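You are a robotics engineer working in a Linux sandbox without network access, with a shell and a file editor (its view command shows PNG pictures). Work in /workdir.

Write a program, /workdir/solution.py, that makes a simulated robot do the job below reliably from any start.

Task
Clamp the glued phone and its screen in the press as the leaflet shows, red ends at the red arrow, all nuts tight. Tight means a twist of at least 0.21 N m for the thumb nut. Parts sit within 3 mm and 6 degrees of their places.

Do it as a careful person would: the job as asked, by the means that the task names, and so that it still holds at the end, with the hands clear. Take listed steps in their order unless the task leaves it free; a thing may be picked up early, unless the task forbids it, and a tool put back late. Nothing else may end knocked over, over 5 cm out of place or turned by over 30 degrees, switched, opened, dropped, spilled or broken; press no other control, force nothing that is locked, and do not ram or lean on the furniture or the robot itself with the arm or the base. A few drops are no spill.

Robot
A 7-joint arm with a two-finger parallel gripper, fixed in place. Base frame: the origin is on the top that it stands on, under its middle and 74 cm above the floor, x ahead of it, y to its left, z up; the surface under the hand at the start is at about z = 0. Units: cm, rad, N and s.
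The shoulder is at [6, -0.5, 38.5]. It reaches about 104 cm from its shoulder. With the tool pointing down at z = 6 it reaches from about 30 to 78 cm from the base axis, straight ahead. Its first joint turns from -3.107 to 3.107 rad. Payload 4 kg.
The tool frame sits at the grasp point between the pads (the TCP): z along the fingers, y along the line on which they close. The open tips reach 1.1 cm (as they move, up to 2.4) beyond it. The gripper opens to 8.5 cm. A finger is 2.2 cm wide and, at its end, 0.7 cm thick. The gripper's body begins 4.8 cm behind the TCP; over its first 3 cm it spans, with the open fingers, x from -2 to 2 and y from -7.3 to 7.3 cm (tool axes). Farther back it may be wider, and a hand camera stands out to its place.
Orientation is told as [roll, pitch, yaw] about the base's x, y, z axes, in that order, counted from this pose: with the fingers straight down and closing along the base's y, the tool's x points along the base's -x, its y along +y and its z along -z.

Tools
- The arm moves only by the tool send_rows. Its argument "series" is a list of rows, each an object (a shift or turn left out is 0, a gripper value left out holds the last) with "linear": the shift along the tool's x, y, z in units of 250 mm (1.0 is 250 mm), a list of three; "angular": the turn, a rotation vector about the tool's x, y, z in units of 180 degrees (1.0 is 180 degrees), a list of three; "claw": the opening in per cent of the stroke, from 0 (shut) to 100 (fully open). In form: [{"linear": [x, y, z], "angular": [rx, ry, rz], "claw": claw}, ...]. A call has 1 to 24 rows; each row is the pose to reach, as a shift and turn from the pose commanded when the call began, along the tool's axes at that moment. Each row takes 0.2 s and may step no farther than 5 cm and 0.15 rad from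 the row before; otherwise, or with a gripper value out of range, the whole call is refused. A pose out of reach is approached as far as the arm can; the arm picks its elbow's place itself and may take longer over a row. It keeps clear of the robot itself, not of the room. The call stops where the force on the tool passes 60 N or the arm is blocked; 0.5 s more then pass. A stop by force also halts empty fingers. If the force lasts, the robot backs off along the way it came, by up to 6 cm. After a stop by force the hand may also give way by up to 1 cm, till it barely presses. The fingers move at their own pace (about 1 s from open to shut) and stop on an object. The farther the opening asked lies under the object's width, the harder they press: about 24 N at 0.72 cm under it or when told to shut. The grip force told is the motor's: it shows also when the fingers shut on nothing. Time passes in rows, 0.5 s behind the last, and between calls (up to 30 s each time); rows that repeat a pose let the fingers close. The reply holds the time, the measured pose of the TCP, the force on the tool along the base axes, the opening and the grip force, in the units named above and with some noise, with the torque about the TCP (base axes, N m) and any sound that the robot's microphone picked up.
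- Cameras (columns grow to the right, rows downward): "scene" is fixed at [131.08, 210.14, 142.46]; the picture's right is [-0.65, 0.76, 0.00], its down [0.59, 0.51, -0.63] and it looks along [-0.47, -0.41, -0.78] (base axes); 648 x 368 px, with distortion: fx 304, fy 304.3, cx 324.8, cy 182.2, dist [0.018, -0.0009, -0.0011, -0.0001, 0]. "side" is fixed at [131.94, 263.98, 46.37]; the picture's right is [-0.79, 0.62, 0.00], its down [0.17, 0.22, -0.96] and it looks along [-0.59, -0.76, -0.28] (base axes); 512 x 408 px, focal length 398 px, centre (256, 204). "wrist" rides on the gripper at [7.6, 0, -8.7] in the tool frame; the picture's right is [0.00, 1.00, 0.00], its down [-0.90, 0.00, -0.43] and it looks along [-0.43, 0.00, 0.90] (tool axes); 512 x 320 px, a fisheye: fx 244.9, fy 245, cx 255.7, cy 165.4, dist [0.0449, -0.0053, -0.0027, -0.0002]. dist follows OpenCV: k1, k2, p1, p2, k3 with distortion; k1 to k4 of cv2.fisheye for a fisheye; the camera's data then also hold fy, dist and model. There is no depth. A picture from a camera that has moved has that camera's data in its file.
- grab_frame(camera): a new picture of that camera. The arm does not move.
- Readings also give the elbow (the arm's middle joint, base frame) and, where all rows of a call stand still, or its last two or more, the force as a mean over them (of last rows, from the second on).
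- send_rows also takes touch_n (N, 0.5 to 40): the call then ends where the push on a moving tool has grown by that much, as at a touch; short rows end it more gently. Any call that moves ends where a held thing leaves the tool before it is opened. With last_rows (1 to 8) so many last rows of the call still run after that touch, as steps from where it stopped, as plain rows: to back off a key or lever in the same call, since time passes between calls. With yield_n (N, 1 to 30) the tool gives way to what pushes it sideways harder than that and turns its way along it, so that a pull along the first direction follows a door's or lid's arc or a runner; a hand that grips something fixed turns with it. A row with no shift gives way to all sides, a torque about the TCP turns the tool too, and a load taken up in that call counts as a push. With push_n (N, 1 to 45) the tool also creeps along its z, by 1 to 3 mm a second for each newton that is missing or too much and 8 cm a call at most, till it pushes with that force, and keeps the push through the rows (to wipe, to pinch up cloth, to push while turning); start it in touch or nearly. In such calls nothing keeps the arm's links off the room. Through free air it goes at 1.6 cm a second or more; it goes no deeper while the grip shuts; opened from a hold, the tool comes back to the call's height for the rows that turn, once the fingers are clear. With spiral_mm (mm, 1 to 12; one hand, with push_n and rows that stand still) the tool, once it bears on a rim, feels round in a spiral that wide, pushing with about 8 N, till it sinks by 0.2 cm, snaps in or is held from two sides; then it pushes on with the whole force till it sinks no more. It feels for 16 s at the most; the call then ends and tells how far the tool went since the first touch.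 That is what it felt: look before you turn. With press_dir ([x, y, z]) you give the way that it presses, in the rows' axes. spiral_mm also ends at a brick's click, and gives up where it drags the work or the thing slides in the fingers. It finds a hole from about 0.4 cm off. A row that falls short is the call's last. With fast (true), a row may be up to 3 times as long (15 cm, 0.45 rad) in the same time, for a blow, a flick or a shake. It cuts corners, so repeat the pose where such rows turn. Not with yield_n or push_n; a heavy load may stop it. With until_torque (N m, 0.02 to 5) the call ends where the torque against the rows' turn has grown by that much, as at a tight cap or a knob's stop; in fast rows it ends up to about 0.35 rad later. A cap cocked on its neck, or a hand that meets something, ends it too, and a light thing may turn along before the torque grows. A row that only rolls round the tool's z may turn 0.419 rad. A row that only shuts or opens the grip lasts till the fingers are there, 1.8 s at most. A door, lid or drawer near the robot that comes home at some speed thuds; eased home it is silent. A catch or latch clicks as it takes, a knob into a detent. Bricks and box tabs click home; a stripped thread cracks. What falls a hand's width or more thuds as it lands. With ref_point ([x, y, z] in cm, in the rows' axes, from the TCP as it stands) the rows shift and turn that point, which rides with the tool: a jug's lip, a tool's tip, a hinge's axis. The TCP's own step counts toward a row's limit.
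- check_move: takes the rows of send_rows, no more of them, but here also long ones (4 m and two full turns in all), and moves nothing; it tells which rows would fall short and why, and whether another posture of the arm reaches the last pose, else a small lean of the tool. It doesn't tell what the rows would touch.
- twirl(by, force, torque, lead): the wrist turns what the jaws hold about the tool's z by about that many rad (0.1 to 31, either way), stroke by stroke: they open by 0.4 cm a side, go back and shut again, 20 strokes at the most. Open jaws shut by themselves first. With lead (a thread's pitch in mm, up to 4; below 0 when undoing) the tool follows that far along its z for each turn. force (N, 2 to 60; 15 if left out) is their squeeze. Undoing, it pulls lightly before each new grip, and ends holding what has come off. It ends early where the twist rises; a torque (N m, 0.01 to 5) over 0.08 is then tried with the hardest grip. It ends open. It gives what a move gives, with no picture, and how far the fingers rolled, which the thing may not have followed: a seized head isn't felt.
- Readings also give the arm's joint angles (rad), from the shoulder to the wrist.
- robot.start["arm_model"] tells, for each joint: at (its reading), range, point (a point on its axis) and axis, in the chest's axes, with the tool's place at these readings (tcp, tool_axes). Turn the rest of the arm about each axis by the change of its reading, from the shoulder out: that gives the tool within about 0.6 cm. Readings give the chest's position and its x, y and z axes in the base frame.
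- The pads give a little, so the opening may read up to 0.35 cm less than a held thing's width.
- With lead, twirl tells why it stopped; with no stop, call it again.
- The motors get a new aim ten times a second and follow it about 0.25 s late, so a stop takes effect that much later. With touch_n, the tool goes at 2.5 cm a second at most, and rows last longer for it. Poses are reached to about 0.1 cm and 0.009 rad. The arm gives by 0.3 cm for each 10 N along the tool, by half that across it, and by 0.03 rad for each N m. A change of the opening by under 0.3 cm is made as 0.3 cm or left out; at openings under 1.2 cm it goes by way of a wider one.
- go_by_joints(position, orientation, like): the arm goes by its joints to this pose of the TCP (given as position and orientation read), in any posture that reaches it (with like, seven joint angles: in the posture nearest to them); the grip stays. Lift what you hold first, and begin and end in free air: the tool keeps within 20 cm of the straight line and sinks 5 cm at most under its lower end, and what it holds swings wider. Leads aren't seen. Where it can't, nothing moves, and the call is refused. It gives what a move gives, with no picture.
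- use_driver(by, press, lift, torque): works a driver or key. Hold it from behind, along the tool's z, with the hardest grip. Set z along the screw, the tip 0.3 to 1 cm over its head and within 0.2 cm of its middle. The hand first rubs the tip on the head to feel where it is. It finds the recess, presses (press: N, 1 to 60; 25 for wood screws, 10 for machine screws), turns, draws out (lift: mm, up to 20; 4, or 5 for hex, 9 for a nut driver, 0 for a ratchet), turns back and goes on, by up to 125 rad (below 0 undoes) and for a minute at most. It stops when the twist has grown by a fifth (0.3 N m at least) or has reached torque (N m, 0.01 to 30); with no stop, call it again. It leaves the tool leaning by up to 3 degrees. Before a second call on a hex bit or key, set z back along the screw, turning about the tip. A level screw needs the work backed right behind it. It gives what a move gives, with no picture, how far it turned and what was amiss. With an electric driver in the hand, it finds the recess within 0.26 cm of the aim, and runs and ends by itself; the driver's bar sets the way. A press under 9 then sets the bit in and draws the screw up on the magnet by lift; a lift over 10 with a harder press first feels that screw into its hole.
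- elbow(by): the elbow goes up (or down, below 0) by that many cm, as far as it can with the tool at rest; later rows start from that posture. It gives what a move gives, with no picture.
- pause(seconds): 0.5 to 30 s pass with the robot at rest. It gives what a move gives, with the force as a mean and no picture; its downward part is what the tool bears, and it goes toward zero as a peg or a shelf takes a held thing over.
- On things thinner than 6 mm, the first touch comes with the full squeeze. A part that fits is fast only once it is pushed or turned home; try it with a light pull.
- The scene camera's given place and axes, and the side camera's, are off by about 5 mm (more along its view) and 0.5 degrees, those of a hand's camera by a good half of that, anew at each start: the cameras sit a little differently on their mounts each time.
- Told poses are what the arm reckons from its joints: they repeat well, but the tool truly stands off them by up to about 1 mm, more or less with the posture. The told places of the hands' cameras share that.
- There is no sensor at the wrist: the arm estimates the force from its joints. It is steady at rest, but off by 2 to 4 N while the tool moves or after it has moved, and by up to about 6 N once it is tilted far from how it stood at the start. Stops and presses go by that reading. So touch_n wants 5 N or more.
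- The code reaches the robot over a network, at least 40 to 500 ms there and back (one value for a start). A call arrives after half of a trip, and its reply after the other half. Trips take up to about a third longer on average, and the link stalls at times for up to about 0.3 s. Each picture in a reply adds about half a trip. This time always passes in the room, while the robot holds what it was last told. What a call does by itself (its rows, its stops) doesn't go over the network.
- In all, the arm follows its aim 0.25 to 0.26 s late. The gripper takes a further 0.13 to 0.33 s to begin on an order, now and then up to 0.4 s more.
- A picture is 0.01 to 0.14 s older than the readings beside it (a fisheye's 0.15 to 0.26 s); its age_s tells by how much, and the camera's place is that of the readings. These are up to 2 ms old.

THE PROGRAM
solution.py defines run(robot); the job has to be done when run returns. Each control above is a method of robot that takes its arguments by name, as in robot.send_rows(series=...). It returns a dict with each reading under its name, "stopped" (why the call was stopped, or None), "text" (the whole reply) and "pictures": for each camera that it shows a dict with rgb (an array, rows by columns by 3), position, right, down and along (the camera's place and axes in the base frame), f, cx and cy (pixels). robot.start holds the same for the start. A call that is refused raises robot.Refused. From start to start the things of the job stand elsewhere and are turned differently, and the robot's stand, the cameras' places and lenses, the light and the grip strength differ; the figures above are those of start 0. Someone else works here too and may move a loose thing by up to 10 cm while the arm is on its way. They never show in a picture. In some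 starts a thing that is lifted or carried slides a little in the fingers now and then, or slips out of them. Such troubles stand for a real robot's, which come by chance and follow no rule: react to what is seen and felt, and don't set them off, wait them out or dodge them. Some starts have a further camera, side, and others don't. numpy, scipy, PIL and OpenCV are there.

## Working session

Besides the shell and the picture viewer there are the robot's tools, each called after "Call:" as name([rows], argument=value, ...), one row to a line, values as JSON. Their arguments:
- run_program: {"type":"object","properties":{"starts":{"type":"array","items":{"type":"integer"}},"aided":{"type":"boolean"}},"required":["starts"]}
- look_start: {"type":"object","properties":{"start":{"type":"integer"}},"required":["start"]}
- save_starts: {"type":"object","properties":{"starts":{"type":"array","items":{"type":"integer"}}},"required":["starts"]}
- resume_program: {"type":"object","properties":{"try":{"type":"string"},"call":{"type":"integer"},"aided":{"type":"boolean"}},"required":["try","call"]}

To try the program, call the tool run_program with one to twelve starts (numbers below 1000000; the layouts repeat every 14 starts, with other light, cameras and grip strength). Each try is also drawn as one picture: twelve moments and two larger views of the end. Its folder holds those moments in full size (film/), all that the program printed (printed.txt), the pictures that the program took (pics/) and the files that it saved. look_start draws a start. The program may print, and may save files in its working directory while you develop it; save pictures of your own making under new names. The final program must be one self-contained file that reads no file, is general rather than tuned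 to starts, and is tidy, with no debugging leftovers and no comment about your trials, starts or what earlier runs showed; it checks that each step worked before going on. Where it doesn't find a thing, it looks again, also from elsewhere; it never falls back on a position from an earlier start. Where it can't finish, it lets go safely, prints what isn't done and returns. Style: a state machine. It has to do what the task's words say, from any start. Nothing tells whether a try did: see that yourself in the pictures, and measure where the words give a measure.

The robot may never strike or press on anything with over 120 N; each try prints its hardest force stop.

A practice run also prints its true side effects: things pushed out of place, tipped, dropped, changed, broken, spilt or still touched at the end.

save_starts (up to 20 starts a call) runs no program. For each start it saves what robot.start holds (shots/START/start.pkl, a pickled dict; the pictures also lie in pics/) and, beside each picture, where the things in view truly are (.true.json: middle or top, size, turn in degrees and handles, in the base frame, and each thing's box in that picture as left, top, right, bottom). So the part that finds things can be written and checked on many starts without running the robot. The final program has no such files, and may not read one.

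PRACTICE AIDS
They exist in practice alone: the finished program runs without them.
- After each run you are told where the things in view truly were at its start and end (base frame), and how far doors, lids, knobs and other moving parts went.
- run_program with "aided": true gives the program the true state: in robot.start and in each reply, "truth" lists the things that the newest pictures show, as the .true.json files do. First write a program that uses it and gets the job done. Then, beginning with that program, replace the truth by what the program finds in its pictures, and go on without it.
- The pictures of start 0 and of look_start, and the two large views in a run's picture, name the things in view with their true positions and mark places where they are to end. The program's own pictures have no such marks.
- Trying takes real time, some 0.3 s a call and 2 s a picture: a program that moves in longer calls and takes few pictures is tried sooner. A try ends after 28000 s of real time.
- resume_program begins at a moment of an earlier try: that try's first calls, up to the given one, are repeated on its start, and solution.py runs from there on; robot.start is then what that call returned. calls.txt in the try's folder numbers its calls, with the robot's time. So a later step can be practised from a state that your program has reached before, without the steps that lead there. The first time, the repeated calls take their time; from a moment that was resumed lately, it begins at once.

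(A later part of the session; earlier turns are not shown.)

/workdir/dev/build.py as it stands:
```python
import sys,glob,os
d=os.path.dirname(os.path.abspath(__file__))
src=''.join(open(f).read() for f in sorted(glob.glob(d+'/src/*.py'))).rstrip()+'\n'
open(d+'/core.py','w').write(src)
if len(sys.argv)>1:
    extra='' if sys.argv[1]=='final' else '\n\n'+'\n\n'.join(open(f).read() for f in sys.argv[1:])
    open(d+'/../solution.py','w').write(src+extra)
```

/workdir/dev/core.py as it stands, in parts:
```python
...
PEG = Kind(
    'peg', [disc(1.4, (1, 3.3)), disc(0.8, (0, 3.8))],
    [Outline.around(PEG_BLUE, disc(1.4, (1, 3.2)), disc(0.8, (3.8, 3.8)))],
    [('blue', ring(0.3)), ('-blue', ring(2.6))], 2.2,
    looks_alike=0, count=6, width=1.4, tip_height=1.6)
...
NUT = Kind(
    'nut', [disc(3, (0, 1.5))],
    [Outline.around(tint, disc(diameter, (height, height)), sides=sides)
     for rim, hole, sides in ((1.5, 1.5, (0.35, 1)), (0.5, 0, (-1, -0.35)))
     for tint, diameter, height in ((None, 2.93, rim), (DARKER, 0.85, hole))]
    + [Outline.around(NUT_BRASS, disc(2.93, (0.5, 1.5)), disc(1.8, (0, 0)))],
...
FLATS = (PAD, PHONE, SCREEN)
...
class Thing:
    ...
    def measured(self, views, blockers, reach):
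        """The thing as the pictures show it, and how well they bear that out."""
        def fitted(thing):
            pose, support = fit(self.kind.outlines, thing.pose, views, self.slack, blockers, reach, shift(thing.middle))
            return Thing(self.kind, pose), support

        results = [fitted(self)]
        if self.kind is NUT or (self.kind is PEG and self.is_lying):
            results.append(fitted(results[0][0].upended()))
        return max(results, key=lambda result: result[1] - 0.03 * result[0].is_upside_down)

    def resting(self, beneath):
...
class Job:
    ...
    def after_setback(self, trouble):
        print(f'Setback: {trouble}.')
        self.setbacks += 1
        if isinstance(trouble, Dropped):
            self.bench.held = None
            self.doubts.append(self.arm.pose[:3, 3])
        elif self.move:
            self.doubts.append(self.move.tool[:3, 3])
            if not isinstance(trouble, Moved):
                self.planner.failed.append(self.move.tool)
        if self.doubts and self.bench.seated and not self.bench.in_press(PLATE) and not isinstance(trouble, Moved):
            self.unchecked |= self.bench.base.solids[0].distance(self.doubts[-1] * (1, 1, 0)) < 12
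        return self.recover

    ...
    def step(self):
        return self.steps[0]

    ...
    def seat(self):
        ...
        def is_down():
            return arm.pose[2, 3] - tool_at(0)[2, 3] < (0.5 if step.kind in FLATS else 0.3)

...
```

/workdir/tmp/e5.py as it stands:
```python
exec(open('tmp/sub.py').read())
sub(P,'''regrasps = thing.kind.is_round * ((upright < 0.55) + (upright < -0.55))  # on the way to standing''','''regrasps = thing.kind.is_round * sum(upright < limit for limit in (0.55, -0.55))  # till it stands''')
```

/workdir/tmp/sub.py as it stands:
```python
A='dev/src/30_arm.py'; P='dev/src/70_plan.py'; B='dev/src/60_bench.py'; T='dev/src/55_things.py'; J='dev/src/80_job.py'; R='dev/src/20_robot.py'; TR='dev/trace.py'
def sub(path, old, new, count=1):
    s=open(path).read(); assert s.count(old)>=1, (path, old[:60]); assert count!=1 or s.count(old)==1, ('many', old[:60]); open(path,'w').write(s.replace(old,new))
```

```bash
cd /workdir; for r in 57 67; do ./lg 026_start$r | sed -n '/MIRRORED/,$p' | grep -E 'move cost|RESTORED|SETBACK|^PARK|^SEAT' | cut -c1-70 | tr '\n' ';'; echo; ./lg 026_start$r | sed -n '/MIRRORED/,$p' | grep 'fit nut' | sed -E 's/.*(v[0-9x]+) s=([0-9.]+).*/\1:\2/' | tr '\n' ' '; echo; done
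```

```text
  move cost 21.5 at [51,6.2,2.3] lean 60 q [-1.1,1.3,-0.7,1.8,-0.4,0.7;PARK #67 nut left 1 (148s);  move cost 11.3 at [49.4,-0.4,2.7] lean 36 q [-0.5,0.7,-0.1,2.4,-2.1,;PARK #93 nut left 1 (218s);RESTORED;  move cost 0.3 at [47.9,-2.1,2.6] lean 0 q [0.4,0.8,0.7,2,-0.8,0.7,1.;  move cost 21.2 at [48.6,-0.7,2.3] lean 60 q [0.7,1.4,0.8,1,-0.1,1.7,;PARK #131 nut left 1 (283s);  move cost 11.8 at [43.3,38.1,2.7] lean 36 q [1.2,1,0.9,2.3,-2.1,1.1,;PARK #155 nut left 1 (353s);  move cost 11.2 at [32.3,46.5,2.7] lean 36 q [1.5,0.8,0.1,2.1,1.8,0.4;PARK #182 nut left 1 (422s);  move cost 0.2 at [26.9,41,2.6] lean 0 q [0.7,0.8,-0.6,1.8,0.7,0.8,1.;  move cost 0.2 at [50.7,32.3,10.2] lean 1 q [0.6,0.9,0,1.4,0,0.8,2] ;SEAT #210 nut left 1 (469s);
v13x1:0.94 v13x1:0.81 v13x1:0.93 v13x1:0.81 v14x1:0.92 v14x1:0.80 v14x2:0.93 v14x2:0.81 v15x1:0.89 v16x1:0.69 v17x1:0.86 v17x1:0.82 v17x1:0.86 v17x1:0.83 v18x1:0.79 v18x1:0.78 v18x2:0.82 v18x2:0.81 v19x1:0.56 v20x1:0.92 v21x1:0.93 v21x1:1.00 v21x1:1.00 v21x1:0.93 v22x1:0.94 v22x1:0.78 v22x1:0.94 v22x1:0.78 v23x1:0.94 v23x1:0.71 v23x2:0.94 v23x2:0.78 v24x1:0.86 v25x1:0.68 v26x1:0.66 v26x1:0.62 v26x1:0.74 v26x1:0.51 v27x1:0.69 v27x1:0.56 v27x2:0.78 v27x2:0.57 v28x1:0.74 v29x1:0.69 v30x1:0.88 v30x1:0.85 v30x1:0.90 v30x1:0.82 v31x1:0.81 v31x1:0.83 v31x2:0.83 v31x2:0.85 v32x1:0.58 v33x1:0.73 v34x1:0.59 v34x1:0.49 v34x1:0.59 v34x1:0.49 v35x1:0.70 v35x1:0.44 v35x2:0.65 v35x2:0.48 v36x1:0.86 v37x1:0.92 v38x1:0.92 v39x1:0.92 
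  move cost 21.4 at [58.2,-2,2.3] lean 60 q [1.3,1.5,1.1,1.8,-0.2,0.4,;PARK #65 nut left 1 (148s);  move cost 11.2 at [59.4,-3.1,2.7] lean 36 q [-0.5,0.8,-0.1,2.1,-1.8,;PARK #90 nut left 1 (222s);RESTORED;  move cost 0.0 at [56,-2.5,2.6] lean 0 q [-0.1,0.8,0,1.7,0,0.7,-0.2] ;  move cost 20.2 at [55.6,-3.8,2.3] lean 60 q [-1.1,1.3,-0.7,1.4,-0.2,;PARK #120 nut left 1 (274s);  move cost 12.0 at [55.3,-2.6,2.7] lean 36 q [0.6,1.3,1.3,2.4,-2.1,1.;PARK #144 nut left 1 (347s);  move cost 11.2 at [55.4,2,2.7] lean 36 q [-0.4,0.8,-0.1,2.2,-2,0.5,-;PARK #177 nut left 1 (425s);  move cost 0.2 at [52,0,2.6] lean 0 q [0.4,0.8,0.7,1.8,-0.7,0.8,-2.3];  move cost 0.1 at [53.2,24.8,10.3] lean 0 q [0.5,0.8,0,1.5,0,0.8,-2.1;SEAT #205 nut left 1 (474s);
v13x1:0.99 v13x1:0.88 v13x1:0.99 v13x1:0.88 v14x1:1.00 v14x1:0.90 v14x2:1.00 v14x2:0.88 v15x1:0.93 v16x1:0.77 v17x1:0.91 v17x1:0.84 v17x1:0.91 v17x1:0.85 v18x1:0.79 v18x1:0.76 v18x2:0.85 v18x2:0.81 v19x1:0.59 v20x1:0.90 v21x1:0.92 v21x1:0.99 v21x1:1.00 v21x1:0.92 v22x1:0.96 v22x1:0.85 v22x1:0.96 v22x1:0.85 v23x1:0.94 v23x1:0.86 v23x2:0.95 v23x2:0.84 v24x1:0.95 v25x1:0.76 v26x1:0.86 v26x1:0.55 v26x1:0.90 v26x1:0.59 v27x1:0.74 v27x1:0.50 v27x2:0.82 v27x2:0.58 v28x1:0.78 v29x1:0.85 v30x1:0.94 v30x1:0.84 v30x1:0.94 v30x1:0.84 v31x1:0.77 v31x1:0.79 v31x2:0.80 v31x2:0.84 v32x1:0.59 v33x1:0.95 v34x1:0.99 v34x1:0.89 v34x1:1.00 v34x1:0.91 v35x1:0.97 v35x1:0.87 v35x2:0.97 v35x2:0.75 v36x1:0.87 v37x1:0.92 v38x1:0.88 v39x1:0.96 
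```

```bash
cd /workdir; for r in $(ls runs | grep -E '^02[1234]_'); do awk '/^TAKE/{f=1} /^[A-Z]/&&!/^TAKE/{f=0} f&&/fit peg/&&/tilt (8|9)[0-9]\./{print}' runs/$r/log.txt | sed -E 's/.*(v[0-9x]+) s=([0-9.]+).*/\1:\2/' | tr '\n' ' '; done | fold -w 200 | head -12
```

```text
v63x1:1.00 v63x1:0.81 v63x1:1.00 v63x1:0.81 v64x1:0.95 v64x1:0.68 v64x2:0.98 v64x2:0.73 v56x1:1.00 v56x1:0.85 v56x1:1.00 v56x1:0.85 v57x1:1.00 v57x1:0.74 v57x2:1.00 v57x2:0.75 v43x1:1.00 v43x1:0.75 v4
3x1:1.00 v43x1:0.79 v44x1:0.97 v44x1:0.69 v44x2:0.98 v44x2:0.77 v43x1:0.90 v43x1:0.66 v43x1:0.90 v43x1:0.69 v44x1:0.85 v44x1:0.64 v44x2:0.88 v44x2:0.65 v47x1:0.75 v47x1:0.82 v47x1:0.83 v47x1:0.83 v48x
1:0.69 v48x1:0.88 v48x1:0.88 v48x1:0.78 v49x1:0.83 v49x1:0.75 v49x1:0.83 v49x1:0.75 v50x1:1.00 v50x1:0.58 v50x2:1.00 v50x2:0.63 v56x1:1.00 v56x1:0.79 v56x1:1.00 v56x1:0.79 v57x1:0.76 v57x1:0.69 v57x2:
0.88 v57x2:0.61 v60x1:1.00 v60x1:0.72 v60x1:1.00 v60x1:0.72 v61x1:1.00 v61x1:0.68 v61x2:1.00 v61x2:0.76 v71x1:0.81 v71x1:0.67 v71x1:0.81 v71x1:0.67 v72x1:0.71 v72x1:0.68 v72x2:0.68 v72x2:0.54 v75x1:1.
00 v75x1:0.85 v75x1:1.00 v75x1:0.85 v76x1:1.00 v76x1:0.87 v76x2:1.00 v76x2:0.86 v53x1:1.00 v53x1:0.70 v53x1:1.00 v53x1:0.71 v54x1:0.89 v54x1:0.61 v54x2:0.95 v54x2:0.68 v60x1:1.00 v60x1:0.73 v60x1:1.00
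 v60x1:0.73 v61x1:1.00 v61x1:0.84 v61x2:1.00 v61x2:0.77 
```

```bash
cd /workdir; cat > tmp/e6.py <<'EOF'
exec(open('tmp/sub.py').read())
sub(T,'''        results = [fitted(self)]
        if self.kind is NUT or (self.kind is PEG and self.is_lying):
            results.append(fitted(results[0][0].upended()))
        return max(results, key=lambda result: result[1] - 0.03 * result[0].is_upside_down)
''','''        thing, support = fitted(self)
        if self.kind is NUT or (self.kind is PEG and self.is_lying):
            upended, other = fitted(thing.upended())
            if other > support + 0.04:
                return upended, other
        return thing, support
''')
sub(J,'''            if not isinstance(trouble, Moved):
                self.planner.failed''','''            if not isinstance(trouble, Moved) or self.setbacks > 1:
                self.planner.failed''')
EOF
python3 tmp/e6.py; python3 dev/build.py dev/trace.py; tmp/ctx 024_start66 "bush does not go down" 12 1 1 | cut -c1-150
```

```text
  fit bush v125x1 s=1.00 d=[-0.01,0.03,0.06] r=[-0.4,-0.1,0] z=10.90 err [0.14,0,0] yaw 0.0 tilt 0.6/0
  move cost 0.5 at [22.5,30.3,8.1] lean 12 q [1.1,0.7,0,2,0.2,0.6,0.3] 
SEAT #531 bush
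  fit bush v126x1 s=0.77 d=[0,-0.02,0] r=[0,0,0] z=9.81 err [-0.01,0,-0.09] yaw 0.0 tilt 0.1/1
  fit base v126x1 s=0.80 d=[-0.08,-0.12,0.03] r=[0,0,0.1] z=-0.07 err [-0.01,0.05,-0.07] yaw -0.2 tilt 0.0/0
  #534  {t10} [22.29,30.18,11.91] F [0,0,0] g 30.2 op 1.85 
  fit bush v127x1 s=1.00 d=[0,-0.04,-0.01] r=[-0.5,0,0] z=9.11 err [0.01,-0.01,-0.09] yaw 0.0 tilt 0.5/1
  fit base v127x1 s=0.83 d=[-0.02,0.01,0.04] r=[0,0,-0.1] z=-0.03 err [-0.03,0.06,-0.03] yaw -0.3 tilt 0.0/0
  #537  {t10} [22.4,30.26,11.51] F [0,0,0] g 30.2 op 1.85 
  #538  {t6} [22.4,30.18,8.79] F [0,-1,2] g 30.1 op 1.85 stopped in row 21: TOUCH
  #539  {'push_n': 6} [22.38,30.17,8.42] F [0,-1,2] g 30.4 op 1.85 
  fit bush v128x1 s=0.81 d=[0,0.01,0.03] r=[-0.6,0,0] z=5.64 err [-0.02,-0.01,-0.06] yaw 0.0 tilt 0.8/1
AFTER_SETBACK #541 bush the bush does not go down to its seat
RECOVER #541 bush
```

```bash
cd /workdir; cat > tmp/e7.py <<'EOF'
exec(open('tmp/sub.py').read())
sub(J,'(0.5 if step.kind in FLATS else 0.3)','(0.3 if step.kind in (PEG, NUT) else 0.5)')
EOF
python3 tmp/e7.py; python3 dev/build.py dev/trace.py; cp -r dev/src dev/src_ctx9b
```

```text
(no output)
```

Call:
run_program(starts=[68,69,70,71,72,73,74,75,76,77,78,79], aided=true)

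```text
start 68: the program ran to its end; ended at 2609 s after 813 calls; force stops 0; side effects: none; picture: runs/027_start68/film.png
truly, at the start (base frame, cm): press base middle [48.8, -10.6, 4.1], turned -45.0 degrees; silicone pad middle [42.8, 20.1, 0.5], turned 118.0 degrees; glued phone middle [35.1, 10.7, 1.6], turned 139.0 degrees; new screen middle [20.2, 19.8, 1.3], turned 135.0 degrees; silicone pad middle [22.3, -16.9, 0.5], turned -42.0 degrees; clear press plate middle [82.7, -27.5, 1.9], turned 122.0 degrees; stop peg middle [62.0, -6.3, 1.9], turned 71.0 degrees; stop peg middle [40.1, -17.2, 1.9], turned -53.0 degrees; stop peg middle [63.4, -9.7, 1.9], turned 107.0 degrees; stop peg middle [77.4, -12.0, 1.9], turned 44.0 degrees; stop peg middle [84.4, -46.2, 1.9], turned -82.0 degrees; stop peg middle [55.0, -43.9, 1.9], turned 82.0 degrees; spring bush middle [73.4, -43.5, 0.7], turned 136.0 degrees; spring bush middle [61.0, -57.2, 0.7], turned -33.0 degrees; spring bush middle [67.1, -7.2, 0.7], turned -4.0 degrees; spring bush middle [59.5, -46.8, 0.7], turned -106.0 degrees
truly, at the end (base frame, cm): press base middle [48.8, -10.6, 4.1], turned -45.0 degrees; silicone pad middle [48.7, -10.6, 1.9], turned -45.0 degrees; glued phone middle [48.7, -10.5, 2.8], turned -45.0 degrees; new screen middle [48.7, -10.7, 3.2], turned -45.0 degrees; silicone pad middle [48.8, -10.7, 3.9], turned -45.0 degrees; clear press plate middle [48.8, -10.7, 6.3], turned -45.0 degrees; stop peg middle [43.8, -5.7, 2.3], turned 11.0 degrees; stop peg middle [43.3, -10.5, 2.3], turned 16.0 degrees; stop peg middle [48.6, -5.2, 2.3], turned -120.0 degrees; stop peg middle [48.9, -16.1, 2.3], turned -172.0 degrees; stop peg middle [54.2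, -10.8, 2.3], turned -8.0 degrees; spring bush middle [51.9, -20.2, 6.1], turned 117.0 degrees; spring bush middle [39.3, -7.5, 6.1], turned -37.0 degrees; spring bush middle [58.3, -13.9, 6.1], turned -70.0 degrees; thumb nut middle [39.2, -7.4, 7.5], turned -107.0 degrees; thumb nut middle [58.3, -13.8, 7.5], turned -36.0 degrees
Done: the press is assembled and all four nuts are tight.

start 69: the program ran to its end; ended at 2652 s after 887 calls; force stops 0; side effects: none; picture: runs/027_start69/film.png
truly, at the start (base frame, cm): press base middle [56.7, -27.2, 4.1], turned 53.0 degrees; silicone pad middle [20.4, -19.1, 1.7], turned -98.0 degrees; glued phone middle [35.4, -29.0, 1.6], turned 78.0 degrees; new screen middle [17.1, -29.9, 1.3], turned 5.0 degrees; silicone pad middle [32.5, -10.4, 0.8], turned 141.0 degrees; clear press plate middle [97.9, -2.9, 1.9], turned -46.0 degrees; stop peg middle [77.1, -10.9, 1.9], turned 100.0 degrees; stop peg middle [56.5, -9.7, 1.9], turned -170.0 degrees; stop peg middle [58.0, -5.4, 1.9], turned 164.0 degrees; stop peg middle [72.5, 3.2, 1.9], turned 12.0 degrees; stop peg middle [82.4, -12.6, 1.9], turned -7.0 degrees; stop peg middle [95.4, -28.5, 1.9], turned 126.0 degrees; spring bush middle [69.7, -10.9, 0.7], turned -163.0 degrees; spring bush middle [70.9, -30.0, 0.7], turned -156.0 degrees; spring bush middle [84.8, -34.6, 0.7], turned -86.0 degrees; spring bush middle [80.6, -28.3, 0.7], turned 122.0 degrees
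truly, at the end (base frame, cm): press base middle [56.7, -27.2, 4.1], turned 53.0 degrees; silicone pad middle [56.7, -27.2, 3.9], turned 53.0 degrees; glued phone middle [56.7, -27.3, 2.8], turned 53.0 degrees; new screen middle [56.7, -27.2, 3.2], turned 53.0 degrees; silicone pad middle [56.7, -27.2, 1.9], turned 54.0 degrees; clear press plate middle [56.8, -27.1, 6.3], turned -127.0 degrees; stop peg middle [56.1, -21.8, 2.3], turned 64.0 degrees; stop peg middle [52.5, -32.8, 2.3], turned 79.0 degrees; stop peg middle [60.8, -21.5, 2.3], turned 157.0 degrees; stop peg middle [57.3, -32.6, 2.3], turned -23.0 degrees; stop peg middle [51.4, -28.1, 2.3], turned 77.0 degrees; stop peg middle [62.1, -26.2, 2.3], turned 164.0 degrees; spring bush middle [65.6, -22.7, 6.1], turned 30.0 degrees; spring bush middle [47.7, -31.7, 6.1], turned -153.0 degrees; thumb nut middle [54.9, -37.1, 7.5], turned -170.0 degrees; thumb nut middle [47.7, -31.7, 7.5], turned -19.0 degrees
Setback: stopped in row 6: the held thing left the tool; the
Done: the press is assembled and all four nuts are tight.

start 70: the program ran to its end; ended at 2382 s after 855 calls; force stops 0; side effects: none; picture: runs/027_start70/film.png
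truly, at the start (base frame, cm): press base middle [42.2, 27.0, 4.1], turned 155.0 degrees; silicone pad middle [77.2, 18.4, 0.5], turned -71.0 degrees; glued phone middle [63.9, 40.1, 1.6], turned -144.0 degrees; new screen middle [76.3, 49.1, 1.3], turned -144.0 degrees; silicone pad middle [59.8, 8.4, 0.5], turned -173.0 degrees; clear press plate middle [44.6, -15.0, 1.9], turned -143.0 degrees; stop peg middle [27.4, -3.6, 1.9], turned -179.0 degrees; stop peg middle [58.7, -7.5, 1.9], turned -164.0 degrees; stop peg middle [32.8, 19.2, 1.9], turned -171.0 degrees; stop peg middle [61.5, 21.9, 1.9], turned -136.0 degrees; stop peg middle [73.2, 8.9, 1.9], turned -46.0 degrees; stop peg middle [32.6, -7.7, 1.9], turned 136.0 degrees; spring bush middle [31.5, -24.8, 0.7], turned 8.0 degrees; spring bush middle [28.7, 10.7, 0.7], turned -165.0 degrees; spring bush middle [21.4, -2.2, 0.7], turned 137.0 degrees; spring bush middle [28.8, -15.8, 0.7], turned -162.0 degrees
truly, at the end (base frame, cm): press base middle [42.2, 27.0, 4.1], turned 155.0 degrees; silicone pad middle [42.1, 27.0, 3.9], turned -25.0 degrees; glued phone middle [42.3, 27.1, 2.8], turned 156.0 degrees; new screen middle [42.1, 27.1, 3.2], turned 155.0 degrees; silicone pad middle [42.2, 27.1, 1.9], turned 156.0 degrees; clear press plate middle [42.1, 27.1, 6.3], turned -24.0 degrees; stop peg middle [40.1, 32.1, 2.3], turned 98.0 degrees; stop peg middle [48.5, 24.2, 2.3], turned 140.0 degrees; stop peg middle [47.4, 28.8, 2.3], turned -60.0 degrees; stop peg middle [35.8, 30.0, 2.3], turned -100.0 degrees; stop peg middle [37.0, 25.3, 2.3], turned -161.0 degrees; stop peg middle [44.3, 22.0, 2.3], turned 51.0 degrees; spring bush middle [48.5, 19.3, 6.0], turned 111.0 degrees; spring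 bush middle [35.8, 34.9, 6.1], turned -128.0 degrees; spring bush middle [32.1, 26.7, 6.1], turned -120.0 degrees; thumb nut middle [35.8, 34.9, 7.5], turned 118.0 degrees
Setback: the hand met something on its way.
Done: the press is assembled and all four nuts are tight.

start 71: the program ran to its end; ended at 2981 s after 976 calls; force stops 0; side effects: none; picture: runs/027_start71/film.png
truly, at the start (base frame, cm): press base middle [47.6, 22.7, 4.1], turned -135.0 degrees; silicone pad middle [77.2, 49.1, 1.4], turned -36.0 degrees; glued phone middle [54.4, 51.7, 1.6], turned -149.0 degrees; new screen middle [67.7, 59.5, 1.3], turned -149.0 degrees; silicone pad middle [64.0, 37.3, 1.1], turned -100.0 degrees; clear press plate middle [35.2, -11.5, 1.9], turned -39.0 degrees; stop peg middle [37.2, 42.0, 1.9], turned 144.0 degrees; stop peg middle [36.0, 28.2, 1.9], turned -3.0 degrees; stop peg middle [58.1, 11.5, 1.9], turned 56.0 degrees; stop peg middle [40.4, 31.3, 1.9], turned 126.0 degrees; stop peg middle [35.9, 2.8, 1.9], turned 49.0 degrees; stop peg middle [15.2, 8.2, 1.9], turned -96.0 degrees; spring bush middle [32.3, 34.5, 0.7], turned -113.0 degrees; spring bush middle [26.4, 19.6, 0.7], turned -129.0 degrees; spring bush middle [23.9, 1.3, 0.7], turned 22.0 degrees; thumb nut middle [69.8, 16.2, 0.8], turned 85.0 degrees
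truly, at the end (base frame, cm): press base middle [47.6, 22.7, 4.1], turned -136.0 degrees; silicone pad middle [47.7, 22.7, 3.9], turned -136.0 degrees; glued phone middle [47.6, 22.8, 2.8], turned -136.0 degrees; new screen middle [47.7, 22.7, 3.2], turned -136.0 degrees; silicone pad middle [47.6, 22.8, 1.9], turned -136.0 degrees; clear press plate middle [47.6, 22.7, 6.3], turned 45.0 degrees; stop peg middle [42.6, 17.8, 2.3], turned 69.0 degrees; stop peg middle [47.4, 17.2, 2.3], turned -58.0 degrees; stop peg middle [47.8, 28.2, 2.3], turned -64.0 degrees; stop peg middle [52.6, 27.6, 2.3], turned -131.0 degrees; stop peg middle [53.1, 22.8, 2.3], turned -64.0 degrees; stop peg middle [42.1, 22.6, 2.3], turned 171.0 degrees; spring bush middle [44.4, 13.2, 6.1], turned -129.0 degrees; spring bush middle [57.2, 25.8, 6.1], turned -146.0 degrees; spring bush middle [38.1, 19.7, 6.1], turned -83.0 degrees; thumb nut middle [38.0, 19.6, 7.5], turned -124.0 degrees
Setback: the peg does not show in its seat.
Setback: the peg is not where it was.
Done: the press is assembled and all four nuts are tight.

start 72: the program ran to its end; ended at 2682 s after 953 calls; force stops 0; side effects: none; picture: runs/027_start72/film.png
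truly, at the start (base frame, cm): press base middle [53.4, 17.2, 4.1], turned -133.0 degrees; silicone pad middle [81.6, 19.8, 0.5], turned 63.0 degrees; glued phone middle [64.7, 38.3, 1.6], turned -148.0 degrees; new screen middle [91.0, 42.0, 0.9], turned 53.0 degrees; silicone pad middle [69.4, 30.7, 1.7], turned -148.0 degrees; clear press plate middle [28.3, -19.1, 1.9], turned -130.0 degrees; stop peg middle [48.6, 26.5, 1.9], turned -142.0 degrees; stop peg middle [25.8, -1.4, 1.9], turned -145.0 degrees; stop peg middle [55.6, 4.7, 1.9], turned 124.0 degrees; stop peg middle [44.0, -12.0, 1.9], turned 77.0 degrees; stop peg middle [45.6, 0.5, 1.9], turned 163.0 degrees; spring bush middle [14.1, -6.8, 0.7], turned 62.0 degrees; spring bush middle [39.0, 16.8, 0.7], turned 30.0 degrees; spring bush middle [53.1, -9.9, 0.7], turned -106.0 degrees; thumb nut middle [71.9, 14.8, 0.8], turned 114.0 degrees; thumb nut middle [54.3, 0.1, 0.8], turned 58.0 degrees
truly, at the end (base frame, cm): press base middle [53.4, 17.2, 4.1], turned -133.0 degrees; silicone pad middle [53.4, 17.2, 3.9], turned -133.0 degrees; glued phone middle [53.5, 17.2, 2.8], turned -133.0 degrees; new screen middle [53.4, 17.1, 3.2], turned -133.0 degrees; silicone pad middle [53.4, 17.2, 1.9], turned -133.0 degrees; clear press plate middle [53.4, 17.1, 6.3], turned -133.0 degrees; stop peg middle [48.5, 12.1, 2.3], turned 40.0 degrees; stop peg middle [47.9, 16.8, 2.3], turned -112.0 degrees; stop peg middle [58.9, 17.5, 2.3], turned -98.0 degrees; stop peg middle [53.3, 11.7, 2.3], turned -175.0 degrees; stop peg middle [53.4, 22.6, 2.3], turned 45.0 degrees; spring bush middle [56.3, 26.8, 6.1], turned 11.0 degrees; thumb nut middle [43.9, 13.7, 7.5], turned -169.0 degrees; thumb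 nut middle [50.4, 7.5, 7.5], turned 9.0 degrees; thumb nut middle [56.3, 26.8, 7.5], turned -157.0 degrees; stop stand middle [36.1, 2.1, 0.8], turned -135.0 degrees
Setback: stopped in row 9: the held thing left the tool; the
Setback: the fingers missed the screen.
Setback: the held thing left the tool; the commanded pose is
Done: the press is assembled and all four nuts are tight.

start 73: the program ran to its end; ended at 1462 s after 585 calls; force stops 0; side effects: none; picture: runs/027_start73/film.png
truly, at the start (base frame, cm): press base middle [37.0, 27.0, 4.1], turned 0.0 degrees; silicone pad middle [-0.2, 43.4, 1.5], turned -128.0 degrees; glued phone middle [20.8, 9.3, 0.4], turned 4.0 degrees; new screen middle [-0.2, 30.6, 1.3], turned 2.0 degrees; silicone pad middle [16.9, 42.1, 1.7], turned -168.0 degrees; clear press plate middle [69.8, 43.2, 1.9], turned 83.0 degrees; stop peg middle [75.6, 14.3, 1.9], turned 89.0 degrees; stop peg middle [35.2, 15.3, 1.9], turned 84.0 degrees; stop peg middle [60.1, 38.7, 1.9], turned -124.0 degrees; stop peg middle [71.5, 22.1, 1.9], turned -144.0 degrees; stop peg middle [76.7, 18.1, 1.9], turned -102.0 degrees; stop peg middle [50.2, 16.3, 1.9], turned 117.0 degrees; spring bush middle [54.4, 6.9, 0.7], turned -15.0 degrees; spring bush middle [69.5, 27.4, 0.7], turned 14.0 degrees; spring bush middle [49.5, 36.4, 0.7], turned 107.0 degrees; spring bush middle [41.2, 13.7, 0.7], turned 14.0 degrees
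truly, at the end (base frame, cm): press base middle [37.0, 27.0, 4.1], turned 0.0 degrees; silicone pad middle [37.1, 27.0, 1.9], turned 180.0 degrees; glued phone middle [37.0, 27.0, 2.8], turned 0.0 degrees; new screen middle [30.5, 42.9, 1.1], turned -16.0 degrees; silicone pad middle [16.9, 42.1, 1.7], turned -168.0 degrees; clear press plate middle [69.8, 43.2, 1.9], turned 83.0 degrees; stop peg middle [33.0, 30.7, 2.3], turned 15.0 degrees; stop peg middle [44.0, 27.0, 2.3], turned 143.0 degrees; stop peg middle [33.0, 23.2, 2.3], turned 103.0 degrees; stop peg middle [41.0, 30.7, 2.3], turned -100.0 degrees; stop peg middle [41.0, 23.2, 2.3], turned -101.0 degrees; stop peg middle [30.0, 27.0, 2.3], turned -163.0 degrees; spring bush middle [54.4, 6.9, 0.7], turned -15.0 degrees; spring bush middle [69.5, 27.4, 0.7], turned 14.0 degrees; spring bush middle [49.5, 36.4, 0.7], turned 107.0 degrees; spring bush middle [41.2, 13.7, 0.7], turned 14.0 degrees
Setback: stopped in row 12: the held thing left the tool; th
Setback: stopped in row 9: the held thing left the tool; the
Setback: the held thing left the tool; the commanded pose is
Not done: putting in a screen, putting in a pad, putting in a plate, putting in a bush, putting in a bush, putting in a bush, putting in a bush, putting in a nut, putting in a nut, putting in a nut, putting in a nut, tightening the nuts, the final check.

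start 74: the program ran to its end; ended at 2785 s after 961 calls; force stops 0; side effects: none; picture: runs/027_start74/film.png
truly, at the start (base frame, cm): press base middle [31.2, 18.4, 4.1], turned -127.0 degrees; silicone pad middle [-3.9, 47.0, 0.5], turned 62.0 degrees; glued phone middle [10.7, 23.5, 1.6], turned 0.0 degrees; new screen middle [-4.7, 23.6, 1.3], turned 0.0 degrees; silicone pad middle [10.8, 39.7, 1.2], turned -54.0 degrees; clear press plate middle [69.6, 43.3, 1.9], turned -28.0 degrees; stop peg middle [77.3, 24.3, 1.9], turned -154.0 degrees; stop peg middle [43.1, 41.3, 1.9], turned -154.0 degrees; stop peg middle [69.6, 8.6, 1.9], turned -42.0 degrees; stop peg middle [36.1, 46.4, 1.9], turned 106.0 degrees; stop peg middle [63.8, 15.1, 1.9], turned 36.0 degrees; stop peg middle [49.7, 16.3, 1.9], turned 23.0 degrees; spring bush middle [54.1, 0.8, 0.7], turned -39.0 degrees; spring bush middle [51.4, 32.0, 0.7], turned 133.0 degrees; spring bush middle [67.5, 24.6, 0.7], turned 36.0 degrees; spring bush middle [62.7, 26.6, 0.7], turned -37.0 degrees
truly, at the end (base frame, cm): press base middle [32.8, 21.5, 4.1], turned -128.0 degrees; silicone pad middle [32.8, 21.6, 1.9], turned 52.0 degrees; glued phone middle [32.8, 21.6, 2.8], turned -127.0 degrees; new screen middle [32.8, 21.4, 3.2], turned -128.0 degrees; silicone pad middle [32.9, 21.4, 3.9], turned -128.0 degrees; clear press plate middle [32.8, 21.5, 6.3], turned -128.0 degrees; stop peg middle [27.4, 20.6, 2.3], turned 66.0 degrees; stop peg middle [32.2, 26.9, 2.3], turned 154.0 degrees; stop peg middle [38.2, 22.3, 2.3], turned -123.0 degrees; stop peg middle [28.5, 16.0, 2.3], turned 167.0 degrees; stop peg middle [33.3, 16.1, 2.3], turned 178.0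 degrees; stop peg middle [37.1, 27.1, 2.3], turned -73.0 degrees; spring bush middle [34.7, 31.3, 6.1], turned -76.0 degrees; spring bush middle [41.9, 25.8, 6.1], turned -91.0 degrees; thumb nut middle [34.7, 31.4, 7.5], turned 89.0 degrees; thumb nut middle [23.7, 17.1, 7.5], turned 87.0 degrees
Setback: there is no way to take the screen.
Done: the press is assembled and all four nuts are tight.

start 75: the program ran to its end; ended at 2714 s after 951 calls; force stops 0; side effects: none; picture: runs/027_start75/film.png
truly, at the start (base frame, cm): press base middle [38.2, 5.4, 4.1], turned -32.0 degrees; silicone pad middle [58.9, 22.8, 1.7], turned 42.0 degrees; glued phone middle [41.1, 29.0, 1.0], turned -28.0 degrees; new screen middle [58.8, 36.3, 1.3], turned -130.0 degrees; silicone pad middle [70.6, 11.6, 0.5], turned 163.0 degrees; clear press plate middle [25.8, -31.9, 1.9], turned -143.0 degrees; stop peg middle [33.7, -13.8, 1.9], turned 69.0 degrees; stop peg middle [13.9, -6.8, 1.9], turned 38.0 degrees; stop peg middle [16.0, -26.9, 1.9], turned -174.0 degrees; stop peg middle [20.3, 8.0, 1.9], turned 67.0 degrees; stop peg middle [12.2, -32.1, 1.9], turned -46.0 degrees; stop peg middle [49.5, -16.7, 1.9], turned -15.0 degrees; spring bush middle [38.3, -11.3, 0.7], turned -110.0 degrees; spring bush middle [39.2, -25.0, 0.7], turned -38.0 degrees; spring bush middle [7.9, -14.4, 0.7], turned 30.0 degrees; thumb nut middle [52.7, -3.6, 0.8], turned 115.0 degrees
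truly, at the end (base frame, cm): press base middle [41.4, 6.5, 4.1], turned -28.0 degrees; silicone pad middle [41.4, 6.5, 1.9], turned -28.0 degrees; glued phone middle [41.4, 6.5, 2.8], turned -28.0 degrees; new screen middle [41.5, 6.4, 3.2], turned -28.0 degrees; silicone pad middle [41.5, 6.5, 3.9], turned -28.0 degrees; clear press plate middle [41.5, 6.5, 6.3], turned -28.0 degrees; stop peg middle [36.1, 5.1, 2.3], turned 13.0 degrees; stop peg middle [43.1, 1.3, 2.3], turned 96.0 degrees; stop peg middle [46.7, 7.9, 2.3], turned 112.0 degrees; stop peg middle [39.6, 11.7, 2.3], turned 53.0 degrees; stop peg middle [47.6, 3.2, 2.3], turned -152.0 degrees; stop peg middle [35.2, 9.8, 2.3], turned 6.0 degrees; spring bush middle [35.6, 14.7, 6.1], turned 146.0 degrees; spring bush middle [31.3, 6.8, 6.0], turned 128.0 degrees; spring bush middle [47.1, -1.8, 6.0], turned 87.0 degrees; thumb nut middle [31.3, 6.8, 7.5], turned -115.0 degrees
Setback: the bush is not where it was.
Done: the press is assembled and all four nuts are tight.

start 76: the program ran to its end; ended at 2004 s after 826 calls; force stops 0; side effects: none; picture: runs/027_start76/film.png
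truly, at the start (base frame, cm): press base middle [37.5, -2.0, 4.1], turned -148.0 degrees; silicone pad middle [22.9, 32.1, 1.4], turned 8.0 degrees; glued phone middle [22.4, 11.3, 1.6], turned -51.0 degrees; new screen middle [12.7, 23.2, 1.3], turned -51.0 degrees; silicone pad middle [36.7, 23.7, 0.8], turned -164.0 degrees; clear press plate middle [70.7, -12.5, 1.9], turned -50.0 degrees; stop peg middle [51.5, -7.4, 1.9], turned 123.0 degrees; stop peg middle [29.3, -20.9, 1.9], turned -1.0 degrees; stop peg middle [43.5, -15.7, 1.9], turned -10.0 degrees; stop peg middle [45.0, -32.3, 1.9], turned -9.0 degrees; stop peg middle [42.6, -22.7, 1.9], turned 56.0 degrees; stop peg middle [34.3, -19.6, 1.9], turned -5.0 degrees; spring bush middle [63.3, -27.3, 0.7], turned -73.0 degrees; spring bush middle [67.9, -36.6, 0.7], turned 65.0 degrees; spring bush middle [59.8, -15.5, 0.7], turned 42.0 degrees; spring bush middle [66.4, -31.9, 0.7], turned -170.0 degrees
truly, at the end (base frame, cm): press base middle [40.4, -5.4, 4.1], turned -146.0 degrees; silicone pad middle [40.2, -5.3, 3.9], turned 34.0 degrees; glued phone middle [40.4, -5.3, 2.8], turned -147.0 degrees; new screen middle [40.4, -5.2, 3.3], turned -147.0 degrees; silicone pad middle [40.4, -5.5, 1.9], turned -146.0 degrees; clear press plate middle [40.4, -5.5, 6.3], turned 34.0 degrees; stop peg middle [34.9, -4.4, 2.3], turned -68.0 degrees; stop peg middle [41.6, 0.0, 2.3], turned -158.0 degrees; spring bush middle [30.3, -6.7, 6.1], turned 51.0 degrees; spring bush middle [45.3, 3.3, 6.1], turned -29.0 degrees; thumb nut middle [35.3, -14.2, 7.5], turned -169.0 degrees; thumb nut middle [50.3, -4.2, 7.5], turned -95.0 degrees; thumb nut middle [47.6, 4.2, 1.4], turned 133.0 degrees;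 thumb nut middle [45.4, 3.3, 7.5], turned -73.0 degrees; press leaflet middle [66.0, 21.9, 13.3], turned -44.0 degrees; stop stand middle [54.4, -20.5, 0.8], turned -45.0 degrees
Setback: the phone has left the fingers.
Setback: the held thing left the tool; the commanded pose is
Setback: the held thing left the tool; the commanded pose is
Setback: there is no way to take the nut.
Setback: there is no way to take the nut.
Setback: there is no way to take the nut.
Setback: there is no way to take the nut.
Not done: putting in a nut, tightening the nuts, the final check.

start 77: the program ran to its end; ended at 3218 s after 992 calls; force stops 0; side effects: none; picture: runs/027_start77/film.png
truly, at the start (base frame, cm): press base middle [35.9, 13.9, 4.1], turned -100.0 degrees; silicone pad middle [-1.2, 40.9, 1.3], turned 99.0 degrees; glued phone middle [13.7, 32.1, 1.6], turned -79.0 degrees; new screen middle [-11.8, 35.8, 1.0], turned -21.0 degrees; silicone pad middle [45.7, 45.8, 0.5], turned -162.0 degrees; clear press plate middle [68.2, 35.4, 1.9], turned -2.0 degrees; stop peg middle [28.5, 32.2, 1.9], turned 153.0 degrees; stop peg middle [37.4, 31.4, 1.9], turned -73.0 degrees; stop peg middle [62.9, 55.1, 1.9], turned 154.0 degrees; stop peg middle [41.8, 38.3, 1.9], turned 174.0 degrees; stop peg middle [24.4, 35.3, 1.9], turned -40.0 degrees; stop peg middle [47.1, 15.7, 1.9], turned -122.0 degrees; spring bush middle [71.6, 22.5, 0.7], turned 63.0 degrees; spring bush middle [54.7, 13.6, 0.7], turned -7.0 degrees; spring bush middle [77.8, 3.0, 0.7], turned -170.0 degrees; spring bush middle [47.2, 26.4, 0.7], turned 113.0 degrees
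truly, at the end (base frame, cm): press base middle [37.5, 14.8, 4.1], turned -98.0 degrees; silicone pad middle [37.5, 14.8, 1.9], turned -98.0 degrees; glued phone middle [37.5, 14.9, 2.8], turned -98.0 degrees; new screen middle [37.4, 14.8, 3.2], turned -99.0 degrees; silicone pad middle [37.4, 14.8, 3.9], turned -99.0 degrees; clear press plate middle [37.5, 14.9, 6.3], turned 81.0 degrees; stop peg middle [41.7, 18.2, 2.3], turned 100.0 degrees; stop peg middle [38.5, 21.7, 2.3], turned -156.0 degrees; stop peg middle [33.2, 11.4, 2.3], turned -16.0 degrees; stop peg middle [34.3, 19.3, 2.3], turned -134.0 degrees; stop peg middle [40.5, 10.3, 2.3], turned -92.0 degrees; stop peg middle [36.4, 7.9, 2.3], turned 110.0 degrees; spring bush middle [43.2, 23.0, 6.1], turned 42.0 degrees; spring bush middle [40.5, 5.3, 6.1], turned -105.0 degrees; spring bush middle [31.6, 6.6, 6.1], turned 137.0 degrees; thumb nut middle [40.6, 5.2, 7.5], turned 173.0 degrees
Setback: the pad is not where it was.
Setback: stopped in row 6: the held thing left the tool; the
Done: the press is assembled and all four nuts are tight.

start 78: the program ran to its end; ended at 3073 s after 1130 calls; force stops 0; side effects: none; picture: runs/027_start78/film.png
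truly, at the start (base frame, cm): press base middle [30.7, 28.5, 4.1], turned 2.0 degrees; silicone pad middle [23.6, 1.5, 0.5], turned 113.0 degrees; glued phone middle [6.1, 25.0, 1.6], turned -7.0 degrees; new screen middle [-12.1, 33.2, 1.3], turned -6.0 degrees; silicone pad middle [-0.8, 42.6, 1.1], turned 83.0 degrees; clear press plate middle [71.8, 45.8, 1.9], turned -165.0 degrees; stop peg middle [74.1, 18.6, 1.9], turned 146.0 degrees; stop peg middle [51.2, 41.6, 1.9], turned 67.0 degrees; stop peg middle [21.5, 13.5, 1.9], turned -73.0 degrees; stop peg middle [73.9, 32.4, 1.9], turned 107.0 degrees; stop peg middle [35.2, 17.4, 1.9], turned 166.0 degrees; spring bush middle [54.4, 0.4, 0.7], turned -51.0 degrees; spring bush middle [55.1, 43.7, 0.7], turned -58.0 degrees; spring bush middle [68.8, 17.2, 0.7], turned -147.0 degrees; thumb nut middle [19.7, 42.5, 0.8], turned 86.0 degrees; thumb nut middle [27.8, 40.7, 0.8], turned -179.0 degrees
truly, at the end (base frame, cm): press base middle [30.8, 28.5, 4.1], turned 2.0 degrees; silicone pad middle [30.7, 28.5, 3.9], turned -178.0 degrees; glued phone middle [30.7, 28.5, 2.8], turned 2.0 degrees; new screen middle [30.8, 28.5, 3.2], turned 2.0 degrees; silicone pad middle [30.9, 28.4, 1.9], turned 2.0 degrees; clear press plate middle [30.8, 28.6, 6.3], turned 2.0 degrees; stop peg middle [34.6, 32.3, 2.3], turned 70.0 degrees; stop peg middle [26.9, 24.6, 2.3], turned 56.0 degrees; stop peg middle [23.7, 28.2, 2.3], turned 145.0 degrees; stop peg middle [34.9, 24.9, 2.3], turned -160.0 degrees; stop peg middle [26.7, 32.0, 2.3], turned -87.0 degrees; stop peg middle [37.7, 28.7, 2.3], turned -161.0 degrees; spring bush middle [21.9, 23.7, 6.1], turned -79.0 degrees; spring bush middle [39.6, 33.3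, 6.1], turned 151.0 degrees; spring bush middle [39.9, 24.3, 6.1], turned 137.0 degrees; thumb nut middle [39.6, 33.3, 7.5], turned -121.0 degrees
Setback: stopped in row 4: the held thing left the tool; the
Setback: stopped in row 8: the held thing left the tool; the
Setback: stopped in row 2: the held thing left the tool; the
Setback: the held thing left the tool; the commanded pose is
Setback: stopped in row 5: the held thing left the tool; the
Done: the press is assembled and all four nuts are tight.

start 79: the program ran to its end; ended at 2497 s after 869 calls; force stops 0; side effects: none; picture: runs/027_start79/film.png
truly, at the start (base frame, cm): press base middle [41.7, 29.1, 4.1], turned -17.0 degrees; silicone pad middle [81.9, 40.0, 1.4], turned 104.0 degrees; glued phone middle [60.5, 34.1, 1.2], turned -60.0 degrees; new screen middle [76.1, 52.4, 1.3], turned -151.0 degrees; silicone pad middle [63.0, -2.9, 0.5], turned -127.0 degrees; clear press plate middle [42.0, -12.6, 1.9], turned -135.0 degrees; stop peg middle [34.4, 14.2, 1.9], turned 49.0 degrees; stop peg middle [51.3, 13.0, 1.9], turned 115.0 degrees; stop peg middle [56.5, -12.5, 1.9], turned 84.0 degrees; stop peg middle [51.8, -15.4, 1.9], turned 1.0 degrees; stop peg middle [19.6, 12.5, 1.9], turned 67.0 degrees; stop peg middle [24.0, 10.9, 1.9], turned -51.0 degrees; spring bush middle [27.5, -22.2, 0.7], turned 120.0 degrees; spring bush middle [29.4, -6.5, 0.7], turned -172.0 degrees; spring bush middle [54.5, 10.5, 0.7], turned 3.0 degrees; spring bush middle [17.4, -0.5, 0.7], turned 150.0 degrees
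truly, at the end (base frame, cm): press base middle [41.7, 29.1, 4.1], turned -18.0 degrees; silicone pad middle [41.5, 29.1, 3.9], turned -18.0 degrees; glued phone middle [41.6, 29.2, 2.8], turned -18.0 degrees; new screen middle [41.6, 29.1, 3.2], turned -18.0 degrees; silicone pad middle [41.7, 29.1, 1.9], turned 163.0 degrees; clear press plate middle [41.6, 29.1, 6.3], turned -17.0 degrees; stop peg middle [46.6, 31.5, 2.3], turned -15.0 degrees; stop peg middle [48.4, 27.0, 2.3], turned 52.0 degrees; stop peg middle [36.8, 26.7, 2.3], turned -10.0 degrees; stop peg middle [35.0, 31.2, 2.3], turned 163.0 degrees; stop peg middle [44.4, 24.3, 2.3], turned 3.0 degrees; stop peg middle [39.0, 33.9, 2.3], turned 95.0 degrees; spring bush middle [51.6, 30.6, 6.1], turned 95.0 degrees; spring bush middle [48.9, 22.1, 6.1], turned 172.0 degrees; thumb nut middle [34.4, 36.1, 7.5], turned 147.0 degrees; thumb nut middle [48.9, 22.1, 7.5], turned -147.0 degrees
Done: the press is assembled and all four nuts are tight.
```

```bash
cd /workdir; cp -r dev/src dev/src_ctx9c 2>/dev/null; ./lg 027_start73 | sed -n '/CHOOSE .* screen/,$p' | grep -v -E '^  #|^RECOVER|^  fit' | cut -c1-190 | head -90
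```

```text
CHOOSE #350 screen left 11 (916s)
  move cost 1.2 at [-0.1,30.4,2.9] lean 1 q [1,0.9,-1.1,2.3,1.2,0.8,0.2] 
TAKE #350 screen left 11 (917s)
CARRY #363 screen left 11 (939s)
AFTER_SETBACK #367 screen left 11 (952s) the held thing left the tool
CHOOSE #367 screen left 11 (952s)
EXAMINE #367 screen left 11 (952s)
  things [('nut',[33.3,45.7,1],87,'')]
  missing {'screen': 1} walls 2 seated 8 
CHOOSE #379 screen left 11 (1040s)
SEARCH #379 screen left 11 (1040s)
  things []
  missing {'screen': 1} walls 2 seated 8 
CHOOSE #413 screen left 11 (1125s)
SEARCH #413 screen left 11 (1125s)
  things []
  missing {'screen': 1} walls 2 seated 8 
CHOOSE #447 screen left 11 (1198s)
SEARCH #447 screen left 11 (1198s)
  things []
  missing {'screen': 1} walls 2 seated 8 
CHOOSE #482 screen left 11 (1277s)
SEARCH #482 screen left 11 (1277s)
  things []
  missing {'screen': 1} walls 2 seated 8 
CHOOSE #517 screen left 11 (1355s)
SEARCH #517 screen left 11 (1355s)
  things []
  missing {'screen': 1} walls 2 seated 8 
CHOOSE #551 screen left 11 (1424s)
SEARCH #551 screen left 11 (1424s)
  things []
  missing {'screen': 1} walls 2 seated 8 
CHOOSE #585 screen left 11 (1487s)
GIVE_UP #585 screen left 11 (1487s)
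```

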